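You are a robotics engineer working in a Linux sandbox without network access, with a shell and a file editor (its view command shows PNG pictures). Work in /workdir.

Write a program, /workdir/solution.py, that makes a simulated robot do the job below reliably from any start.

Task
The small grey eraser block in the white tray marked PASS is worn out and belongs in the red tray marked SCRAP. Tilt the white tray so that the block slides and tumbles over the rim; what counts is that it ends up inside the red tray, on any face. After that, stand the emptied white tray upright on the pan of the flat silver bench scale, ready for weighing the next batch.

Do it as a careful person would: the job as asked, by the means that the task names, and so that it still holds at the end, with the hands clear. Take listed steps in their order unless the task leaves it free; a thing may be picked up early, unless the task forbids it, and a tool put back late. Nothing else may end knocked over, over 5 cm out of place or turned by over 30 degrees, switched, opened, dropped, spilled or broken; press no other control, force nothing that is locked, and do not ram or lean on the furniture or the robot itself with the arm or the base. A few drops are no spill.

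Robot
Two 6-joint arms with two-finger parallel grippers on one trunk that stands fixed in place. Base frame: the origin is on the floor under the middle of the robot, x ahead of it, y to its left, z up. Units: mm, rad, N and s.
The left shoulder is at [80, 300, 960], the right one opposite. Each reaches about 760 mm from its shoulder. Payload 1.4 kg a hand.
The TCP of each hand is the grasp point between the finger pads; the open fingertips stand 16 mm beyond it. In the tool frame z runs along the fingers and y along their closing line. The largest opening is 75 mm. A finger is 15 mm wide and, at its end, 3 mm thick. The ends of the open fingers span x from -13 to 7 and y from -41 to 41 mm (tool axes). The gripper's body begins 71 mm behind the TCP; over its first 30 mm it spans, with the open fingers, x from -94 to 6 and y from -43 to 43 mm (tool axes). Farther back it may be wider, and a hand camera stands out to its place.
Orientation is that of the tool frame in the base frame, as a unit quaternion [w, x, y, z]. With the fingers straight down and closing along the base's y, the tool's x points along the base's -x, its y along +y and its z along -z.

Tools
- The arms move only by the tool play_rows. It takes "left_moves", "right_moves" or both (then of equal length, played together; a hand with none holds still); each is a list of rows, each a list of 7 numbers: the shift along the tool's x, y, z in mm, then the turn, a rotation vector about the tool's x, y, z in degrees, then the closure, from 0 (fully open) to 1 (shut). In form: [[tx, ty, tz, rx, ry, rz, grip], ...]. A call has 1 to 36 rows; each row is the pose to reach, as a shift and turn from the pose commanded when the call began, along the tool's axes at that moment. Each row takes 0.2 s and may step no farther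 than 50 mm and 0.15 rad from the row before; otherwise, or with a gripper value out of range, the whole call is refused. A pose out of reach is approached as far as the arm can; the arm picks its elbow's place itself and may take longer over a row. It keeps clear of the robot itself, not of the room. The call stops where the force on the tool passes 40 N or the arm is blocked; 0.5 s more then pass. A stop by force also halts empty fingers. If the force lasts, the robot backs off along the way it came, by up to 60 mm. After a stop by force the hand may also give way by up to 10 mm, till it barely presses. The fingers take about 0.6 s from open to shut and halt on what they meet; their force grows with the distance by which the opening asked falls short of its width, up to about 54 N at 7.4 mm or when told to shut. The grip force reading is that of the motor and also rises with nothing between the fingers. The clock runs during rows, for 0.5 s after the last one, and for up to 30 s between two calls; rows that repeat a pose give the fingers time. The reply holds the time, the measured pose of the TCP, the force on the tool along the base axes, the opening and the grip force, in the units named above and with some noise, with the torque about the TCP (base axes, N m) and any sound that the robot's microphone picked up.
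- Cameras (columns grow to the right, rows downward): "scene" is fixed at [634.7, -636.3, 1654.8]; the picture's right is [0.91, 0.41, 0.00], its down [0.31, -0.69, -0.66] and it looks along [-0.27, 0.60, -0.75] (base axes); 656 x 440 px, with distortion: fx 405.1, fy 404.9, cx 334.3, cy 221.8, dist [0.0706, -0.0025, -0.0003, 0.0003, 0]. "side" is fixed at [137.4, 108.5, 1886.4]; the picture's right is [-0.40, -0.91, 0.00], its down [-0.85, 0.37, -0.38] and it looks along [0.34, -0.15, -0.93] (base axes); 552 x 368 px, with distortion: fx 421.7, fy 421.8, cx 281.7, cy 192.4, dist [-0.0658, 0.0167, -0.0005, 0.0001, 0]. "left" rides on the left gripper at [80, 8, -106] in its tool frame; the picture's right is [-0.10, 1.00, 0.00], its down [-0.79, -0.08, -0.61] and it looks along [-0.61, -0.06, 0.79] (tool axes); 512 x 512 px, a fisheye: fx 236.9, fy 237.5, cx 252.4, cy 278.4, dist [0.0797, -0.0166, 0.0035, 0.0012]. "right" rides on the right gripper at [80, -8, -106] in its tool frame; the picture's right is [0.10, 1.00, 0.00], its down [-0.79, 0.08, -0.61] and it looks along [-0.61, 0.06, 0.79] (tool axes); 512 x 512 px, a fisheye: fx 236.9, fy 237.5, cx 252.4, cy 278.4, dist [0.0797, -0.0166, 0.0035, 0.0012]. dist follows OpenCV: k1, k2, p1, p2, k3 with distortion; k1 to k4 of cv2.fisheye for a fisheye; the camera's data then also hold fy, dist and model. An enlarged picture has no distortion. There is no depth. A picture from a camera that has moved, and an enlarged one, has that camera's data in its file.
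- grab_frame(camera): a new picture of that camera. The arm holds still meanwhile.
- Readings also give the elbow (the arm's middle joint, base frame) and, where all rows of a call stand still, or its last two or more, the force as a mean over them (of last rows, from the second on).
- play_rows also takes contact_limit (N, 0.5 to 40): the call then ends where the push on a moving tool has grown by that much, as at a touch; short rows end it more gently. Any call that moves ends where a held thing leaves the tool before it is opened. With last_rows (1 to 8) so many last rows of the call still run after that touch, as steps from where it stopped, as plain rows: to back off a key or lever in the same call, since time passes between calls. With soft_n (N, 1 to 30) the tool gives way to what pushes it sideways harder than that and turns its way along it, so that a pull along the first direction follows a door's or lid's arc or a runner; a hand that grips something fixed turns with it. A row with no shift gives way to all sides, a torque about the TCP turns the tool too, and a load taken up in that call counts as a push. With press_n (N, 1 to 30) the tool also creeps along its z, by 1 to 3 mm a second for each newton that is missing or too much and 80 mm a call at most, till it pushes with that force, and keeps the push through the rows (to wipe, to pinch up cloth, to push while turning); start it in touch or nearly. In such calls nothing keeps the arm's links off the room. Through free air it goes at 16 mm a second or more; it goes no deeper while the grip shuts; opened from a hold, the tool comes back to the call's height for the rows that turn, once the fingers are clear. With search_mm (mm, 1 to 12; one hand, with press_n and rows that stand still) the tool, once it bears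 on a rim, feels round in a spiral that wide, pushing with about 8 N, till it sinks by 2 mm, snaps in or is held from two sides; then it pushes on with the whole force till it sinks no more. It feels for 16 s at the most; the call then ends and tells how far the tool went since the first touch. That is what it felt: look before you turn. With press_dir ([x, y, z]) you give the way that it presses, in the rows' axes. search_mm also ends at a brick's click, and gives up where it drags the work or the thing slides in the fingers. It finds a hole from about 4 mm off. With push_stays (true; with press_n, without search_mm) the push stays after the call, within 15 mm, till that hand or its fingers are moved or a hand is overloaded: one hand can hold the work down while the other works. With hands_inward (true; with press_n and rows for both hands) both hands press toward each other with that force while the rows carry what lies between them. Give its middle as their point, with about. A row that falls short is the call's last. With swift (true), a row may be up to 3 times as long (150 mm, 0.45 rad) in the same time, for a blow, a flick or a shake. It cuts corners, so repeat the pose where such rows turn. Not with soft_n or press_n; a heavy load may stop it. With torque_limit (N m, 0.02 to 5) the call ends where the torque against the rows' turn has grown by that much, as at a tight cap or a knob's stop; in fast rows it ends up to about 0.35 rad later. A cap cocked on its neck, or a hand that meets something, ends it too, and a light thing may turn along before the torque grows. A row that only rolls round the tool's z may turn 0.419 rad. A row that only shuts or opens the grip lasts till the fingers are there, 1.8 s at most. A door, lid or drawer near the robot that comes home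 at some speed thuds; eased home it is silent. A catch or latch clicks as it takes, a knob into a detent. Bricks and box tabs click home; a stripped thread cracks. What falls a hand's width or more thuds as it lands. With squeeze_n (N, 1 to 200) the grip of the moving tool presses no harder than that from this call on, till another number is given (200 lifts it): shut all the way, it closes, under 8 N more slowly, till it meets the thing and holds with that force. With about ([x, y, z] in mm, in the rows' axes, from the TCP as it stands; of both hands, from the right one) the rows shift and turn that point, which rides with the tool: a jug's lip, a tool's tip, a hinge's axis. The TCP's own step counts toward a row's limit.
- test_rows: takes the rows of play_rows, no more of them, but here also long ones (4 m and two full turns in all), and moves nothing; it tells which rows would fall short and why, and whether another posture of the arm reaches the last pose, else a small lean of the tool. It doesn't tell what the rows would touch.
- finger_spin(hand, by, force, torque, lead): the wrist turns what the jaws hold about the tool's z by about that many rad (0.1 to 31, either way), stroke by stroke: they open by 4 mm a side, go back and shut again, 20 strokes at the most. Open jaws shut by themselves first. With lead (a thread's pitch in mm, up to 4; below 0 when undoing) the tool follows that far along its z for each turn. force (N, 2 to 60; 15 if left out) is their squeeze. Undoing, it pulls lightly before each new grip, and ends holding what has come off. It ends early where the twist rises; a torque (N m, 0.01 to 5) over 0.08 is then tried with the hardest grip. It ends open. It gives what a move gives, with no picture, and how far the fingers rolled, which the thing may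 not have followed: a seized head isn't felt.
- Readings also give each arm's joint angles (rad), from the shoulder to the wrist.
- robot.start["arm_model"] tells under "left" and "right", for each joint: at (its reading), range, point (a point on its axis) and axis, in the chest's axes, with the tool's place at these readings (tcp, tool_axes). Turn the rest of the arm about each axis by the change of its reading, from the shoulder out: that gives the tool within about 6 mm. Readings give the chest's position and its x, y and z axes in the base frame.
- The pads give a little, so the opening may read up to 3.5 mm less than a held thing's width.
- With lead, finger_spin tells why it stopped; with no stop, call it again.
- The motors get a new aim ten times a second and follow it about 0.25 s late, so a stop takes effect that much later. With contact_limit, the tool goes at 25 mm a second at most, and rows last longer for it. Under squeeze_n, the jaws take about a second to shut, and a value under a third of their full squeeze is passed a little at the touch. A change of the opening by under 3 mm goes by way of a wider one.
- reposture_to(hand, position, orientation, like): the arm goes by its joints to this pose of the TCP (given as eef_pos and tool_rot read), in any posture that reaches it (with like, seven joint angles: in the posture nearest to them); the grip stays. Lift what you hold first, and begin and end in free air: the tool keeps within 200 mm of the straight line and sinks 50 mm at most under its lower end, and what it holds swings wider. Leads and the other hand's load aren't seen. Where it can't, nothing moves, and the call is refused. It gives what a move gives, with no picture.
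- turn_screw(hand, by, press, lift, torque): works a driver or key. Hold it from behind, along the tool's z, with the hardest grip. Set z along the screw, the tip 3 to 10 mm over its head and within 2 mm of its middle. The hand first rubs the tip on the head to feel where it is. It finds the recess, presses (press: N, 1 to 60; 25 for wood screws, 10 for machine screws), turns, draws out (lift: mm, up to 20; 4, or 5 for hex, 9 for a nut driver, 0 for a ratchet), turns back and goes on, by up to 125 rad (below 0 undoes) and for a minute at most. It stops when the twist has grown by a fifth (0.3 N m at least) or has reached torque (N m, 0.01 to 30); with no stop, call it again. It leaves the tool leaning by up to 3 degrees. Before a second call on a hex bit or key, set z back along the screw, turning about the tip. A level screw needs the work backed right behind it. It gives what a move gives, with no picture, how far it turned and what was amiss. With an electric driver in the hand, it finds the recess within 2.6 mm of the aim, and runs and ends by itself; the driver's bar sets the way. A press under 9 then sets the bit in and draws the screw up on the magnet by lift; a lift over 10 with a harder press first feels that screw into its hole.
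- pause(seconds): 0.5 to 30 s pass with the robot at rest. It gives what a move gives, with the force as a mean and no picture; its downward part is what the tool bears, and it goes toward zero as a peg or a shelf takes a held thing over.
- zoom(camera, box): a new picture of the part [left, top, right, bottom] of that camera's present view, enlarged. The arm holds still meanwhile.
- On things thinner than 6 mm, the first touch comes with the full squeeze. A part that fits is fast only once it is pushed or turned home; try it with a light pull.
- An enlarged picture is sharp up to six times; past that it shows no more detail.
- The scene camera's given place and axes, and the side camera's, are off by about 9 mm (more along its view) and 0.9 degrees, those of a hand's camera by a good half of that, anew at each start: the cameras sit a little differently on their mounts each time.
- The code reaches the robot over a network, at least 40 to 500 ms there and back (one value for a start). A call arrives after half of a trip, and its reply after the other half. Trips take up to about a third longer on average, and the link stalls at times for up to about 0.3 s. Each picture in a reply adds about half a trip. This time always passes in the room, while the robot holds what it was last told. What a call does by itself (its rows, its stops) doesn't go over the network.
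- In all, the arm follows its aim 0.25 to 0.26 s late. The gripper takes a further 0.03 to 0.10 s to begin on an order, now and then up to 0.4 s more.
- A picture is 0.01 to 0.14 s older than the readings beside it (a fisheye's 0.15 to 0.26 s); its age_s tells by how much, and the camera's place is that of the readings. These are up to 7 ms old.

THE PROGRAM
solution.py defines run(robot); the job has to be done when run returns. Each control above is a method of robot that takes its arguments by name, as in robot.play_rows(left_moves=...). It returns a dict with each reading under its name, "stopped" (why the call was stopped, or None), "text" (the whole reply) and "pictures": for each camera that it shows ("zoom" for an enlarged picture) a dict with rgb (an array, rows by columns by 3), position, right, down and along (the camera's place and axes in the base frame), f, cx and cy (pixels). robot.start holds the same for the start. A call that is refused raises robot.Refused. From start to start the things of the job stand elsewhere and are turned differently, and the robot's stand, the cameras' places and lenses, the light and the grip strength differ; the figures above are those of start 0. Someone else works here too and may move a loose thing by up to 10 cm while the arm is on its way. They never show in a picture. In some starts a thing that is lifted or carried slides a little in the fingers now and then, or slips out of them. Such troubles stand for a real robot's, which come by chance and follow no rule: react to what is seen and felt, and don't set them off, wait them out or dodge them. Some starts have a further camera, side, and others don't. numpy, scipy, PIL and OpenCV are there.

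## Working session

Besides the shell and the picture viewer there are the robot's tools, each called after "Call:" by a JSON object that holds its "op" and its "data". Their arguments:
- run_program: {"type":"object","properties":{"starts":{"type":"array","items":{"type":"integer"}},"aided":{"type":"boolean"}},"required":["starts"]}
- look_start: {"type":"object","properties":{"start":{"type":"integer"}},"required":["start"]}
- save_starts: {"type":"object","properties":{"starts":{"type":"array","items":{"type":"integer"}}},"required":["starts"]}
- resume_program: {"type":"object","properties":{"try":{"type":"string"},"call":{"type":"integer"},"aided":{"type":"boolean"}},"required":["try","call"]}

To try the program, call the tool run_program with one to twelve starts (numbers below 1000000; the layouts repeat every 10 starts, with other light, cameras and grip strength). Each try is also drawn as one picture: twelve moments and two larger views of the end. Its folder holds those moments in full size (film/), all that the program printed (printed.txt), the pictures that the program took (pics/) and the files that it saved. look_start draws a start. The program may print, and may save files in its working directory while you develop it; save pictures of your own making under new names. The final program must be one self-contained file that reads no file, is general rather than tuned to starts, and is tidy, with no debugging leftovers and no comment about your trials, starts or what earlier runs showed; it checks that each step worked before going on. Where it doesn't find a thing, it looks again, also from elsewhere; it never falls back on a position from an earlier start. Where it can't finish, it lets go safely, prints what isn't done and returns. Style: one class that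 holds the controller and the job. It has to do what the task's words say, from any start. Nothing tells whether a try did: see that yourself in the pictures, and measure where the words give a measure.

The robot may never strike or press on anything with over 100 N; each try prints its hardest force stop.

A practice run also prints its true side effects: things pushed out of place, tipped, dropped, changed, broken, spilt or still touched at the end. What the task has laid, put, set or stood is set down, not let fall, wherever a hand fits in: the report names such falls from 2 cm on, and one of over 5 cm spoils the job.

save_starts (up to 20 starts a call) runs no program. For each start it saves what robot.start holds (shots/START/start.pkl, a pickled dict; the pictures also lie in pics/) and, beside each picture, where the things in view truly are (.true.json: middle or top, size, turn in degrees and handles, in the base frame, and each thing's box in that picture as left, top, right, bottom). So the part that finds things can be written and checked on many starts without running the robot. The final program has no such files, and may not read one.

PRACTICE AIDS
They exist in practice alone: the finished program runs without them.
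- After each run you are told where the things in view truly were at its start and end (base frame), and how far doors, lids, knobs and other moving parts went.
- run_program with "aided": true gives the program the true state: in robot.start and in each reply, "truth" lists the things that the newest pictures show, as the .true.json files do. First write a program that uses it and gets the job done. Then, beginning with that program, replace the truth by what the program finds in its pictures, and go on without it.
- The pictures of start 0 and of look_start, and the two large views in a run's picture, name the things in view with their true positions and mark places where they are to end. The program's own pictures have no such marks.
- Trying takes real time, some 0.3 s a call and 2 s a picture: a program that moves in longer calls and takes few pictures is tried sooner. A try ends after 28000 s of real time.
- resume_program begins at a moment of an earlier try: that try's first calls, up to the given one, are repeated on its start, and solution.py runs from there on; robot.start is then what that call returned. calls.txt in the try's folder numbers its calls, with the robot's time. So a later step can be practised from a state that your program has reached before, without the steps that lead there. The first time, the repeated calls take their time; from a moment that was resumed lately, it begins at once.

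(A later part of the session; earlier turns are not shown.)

View /workdir/runs/026_start155/film.png

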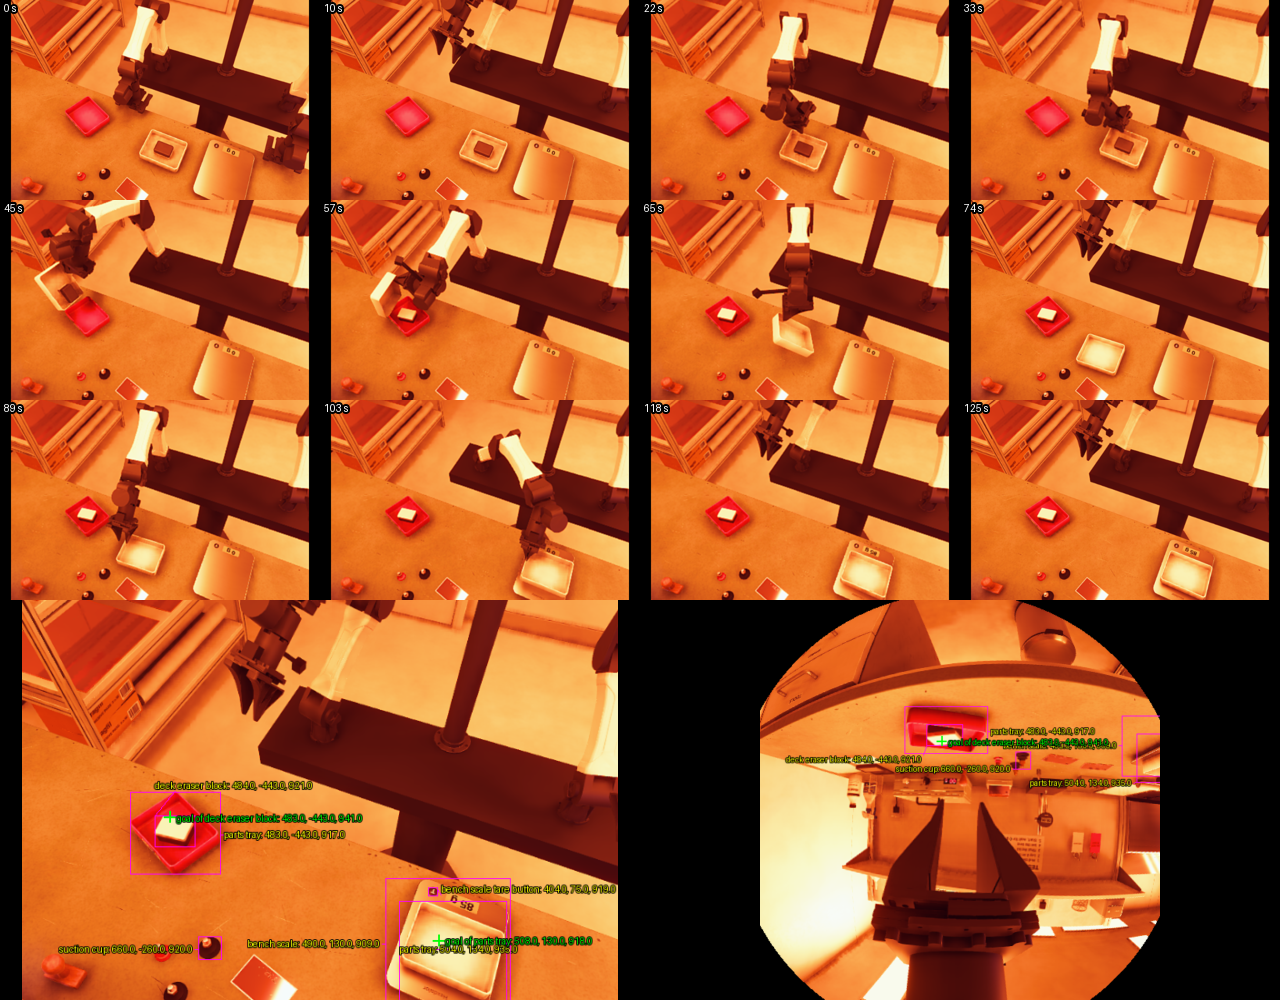

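View /workdir/runs/026_start165/film.png

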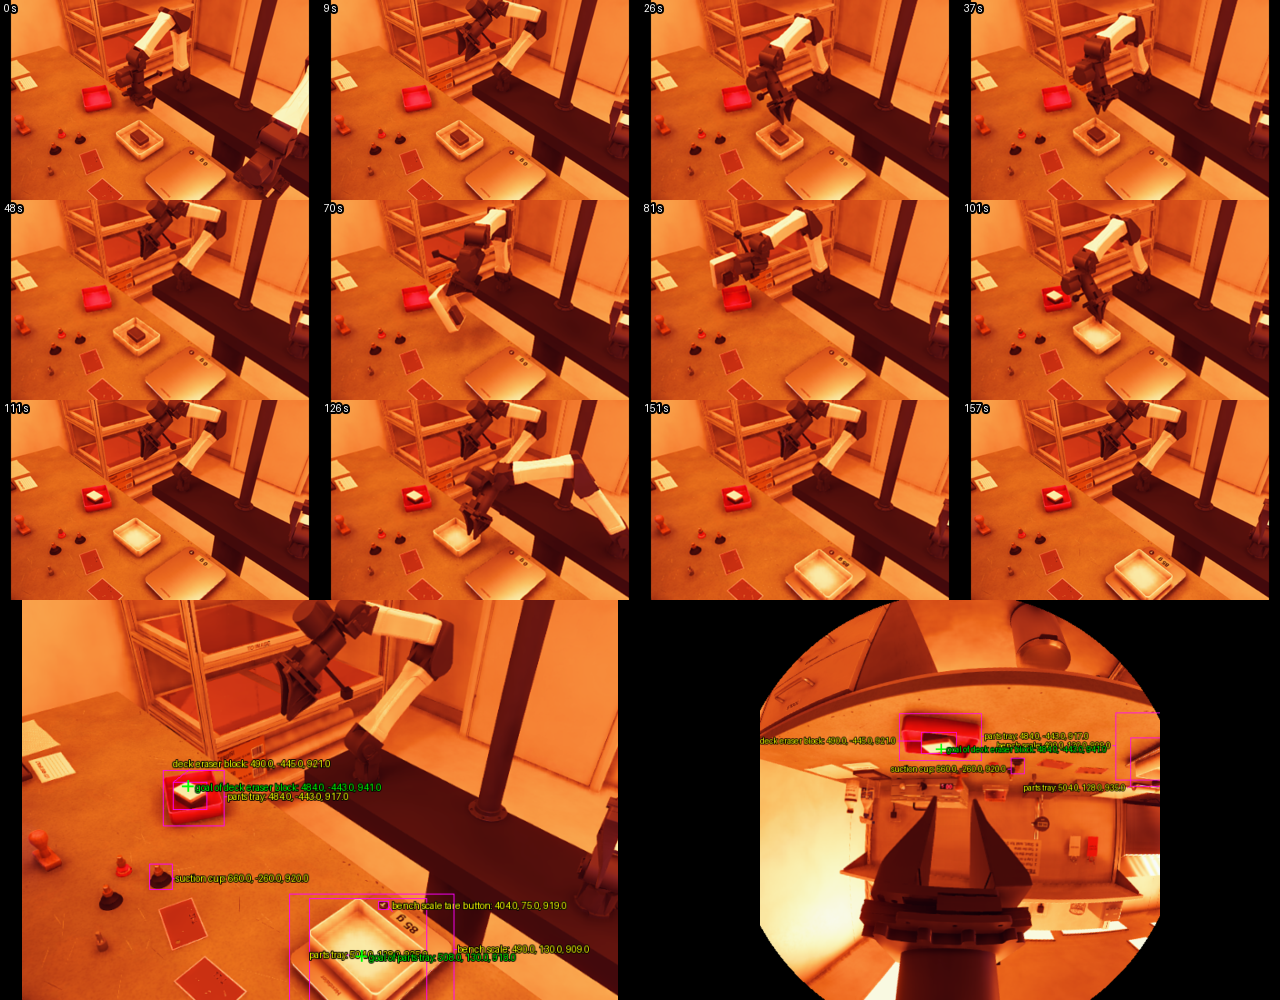

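View /workdir/runs/026_start149/film.png

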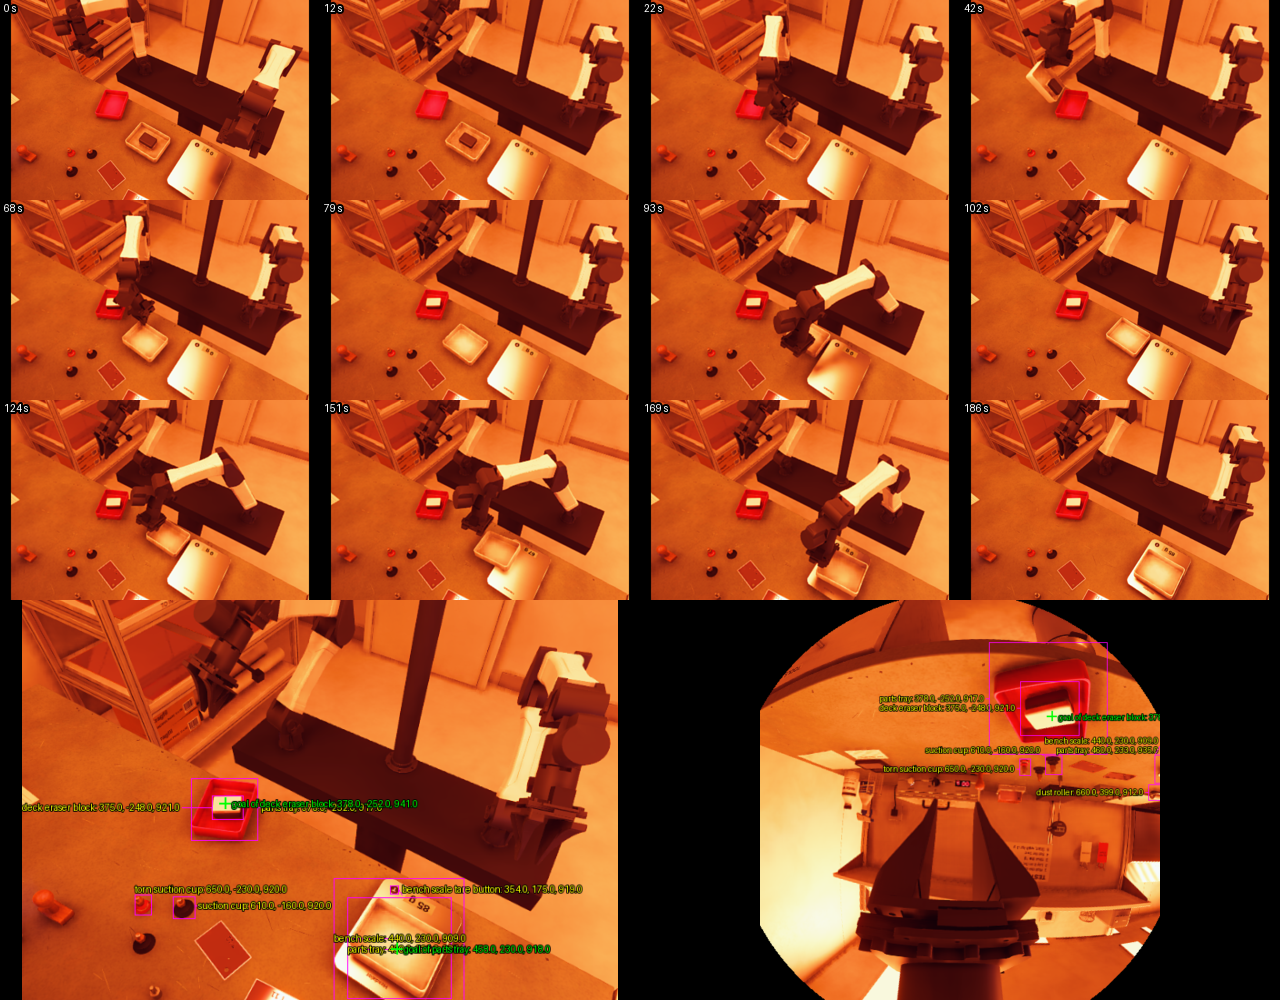

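```bash
cd /workdir && cmp solution.py dev/clean.py && echo same; grep -nE "open\(|pickle|truth|import os|imwrite|TODO" solution.py; grep -n "print(" solution.py; grep -nE "^class |^def run" solution.py; awk 'length>120' solution.py; python3 -m pyflakes solution.py 2>&1 | head -5; grep -l "Trouble" runs/02[56]_*/printed.txt | while read f; do echo $f $(grep -c "was moved" $f) $(grep -c "left the" $f); done
```

```text
same
997:        print('Trouble: no arm reaches far enough.')
1039:                print(f'Trouble: {trouble}.')
1044:        print(f"Not done: {'; '.join(undone)}." if undone else 'Done.')
572:class TrayJob:
1047:def run(robot):
python3.13: No module named pyflakes
runs/025_start136/printed.txt 1 0
runs/025_start138/printed.txt 1 0
runs/025_start139/printed.txt 1 0
runs/025_start140/printed.txt 1 0
runs/025_start146/printed.txt 1 0
runs/025_start147/printed.txt 1 0
runs/025_start154/printed.txt 1 0
runs/026_start149/printed.txt 1 1
runs/026_start150/printed.txt 1 0
runs/026_start152/printed.txt 1 0
runs/026_start155/printed.txt 0 1
runs/026_start165/printed.txt 0 1
```

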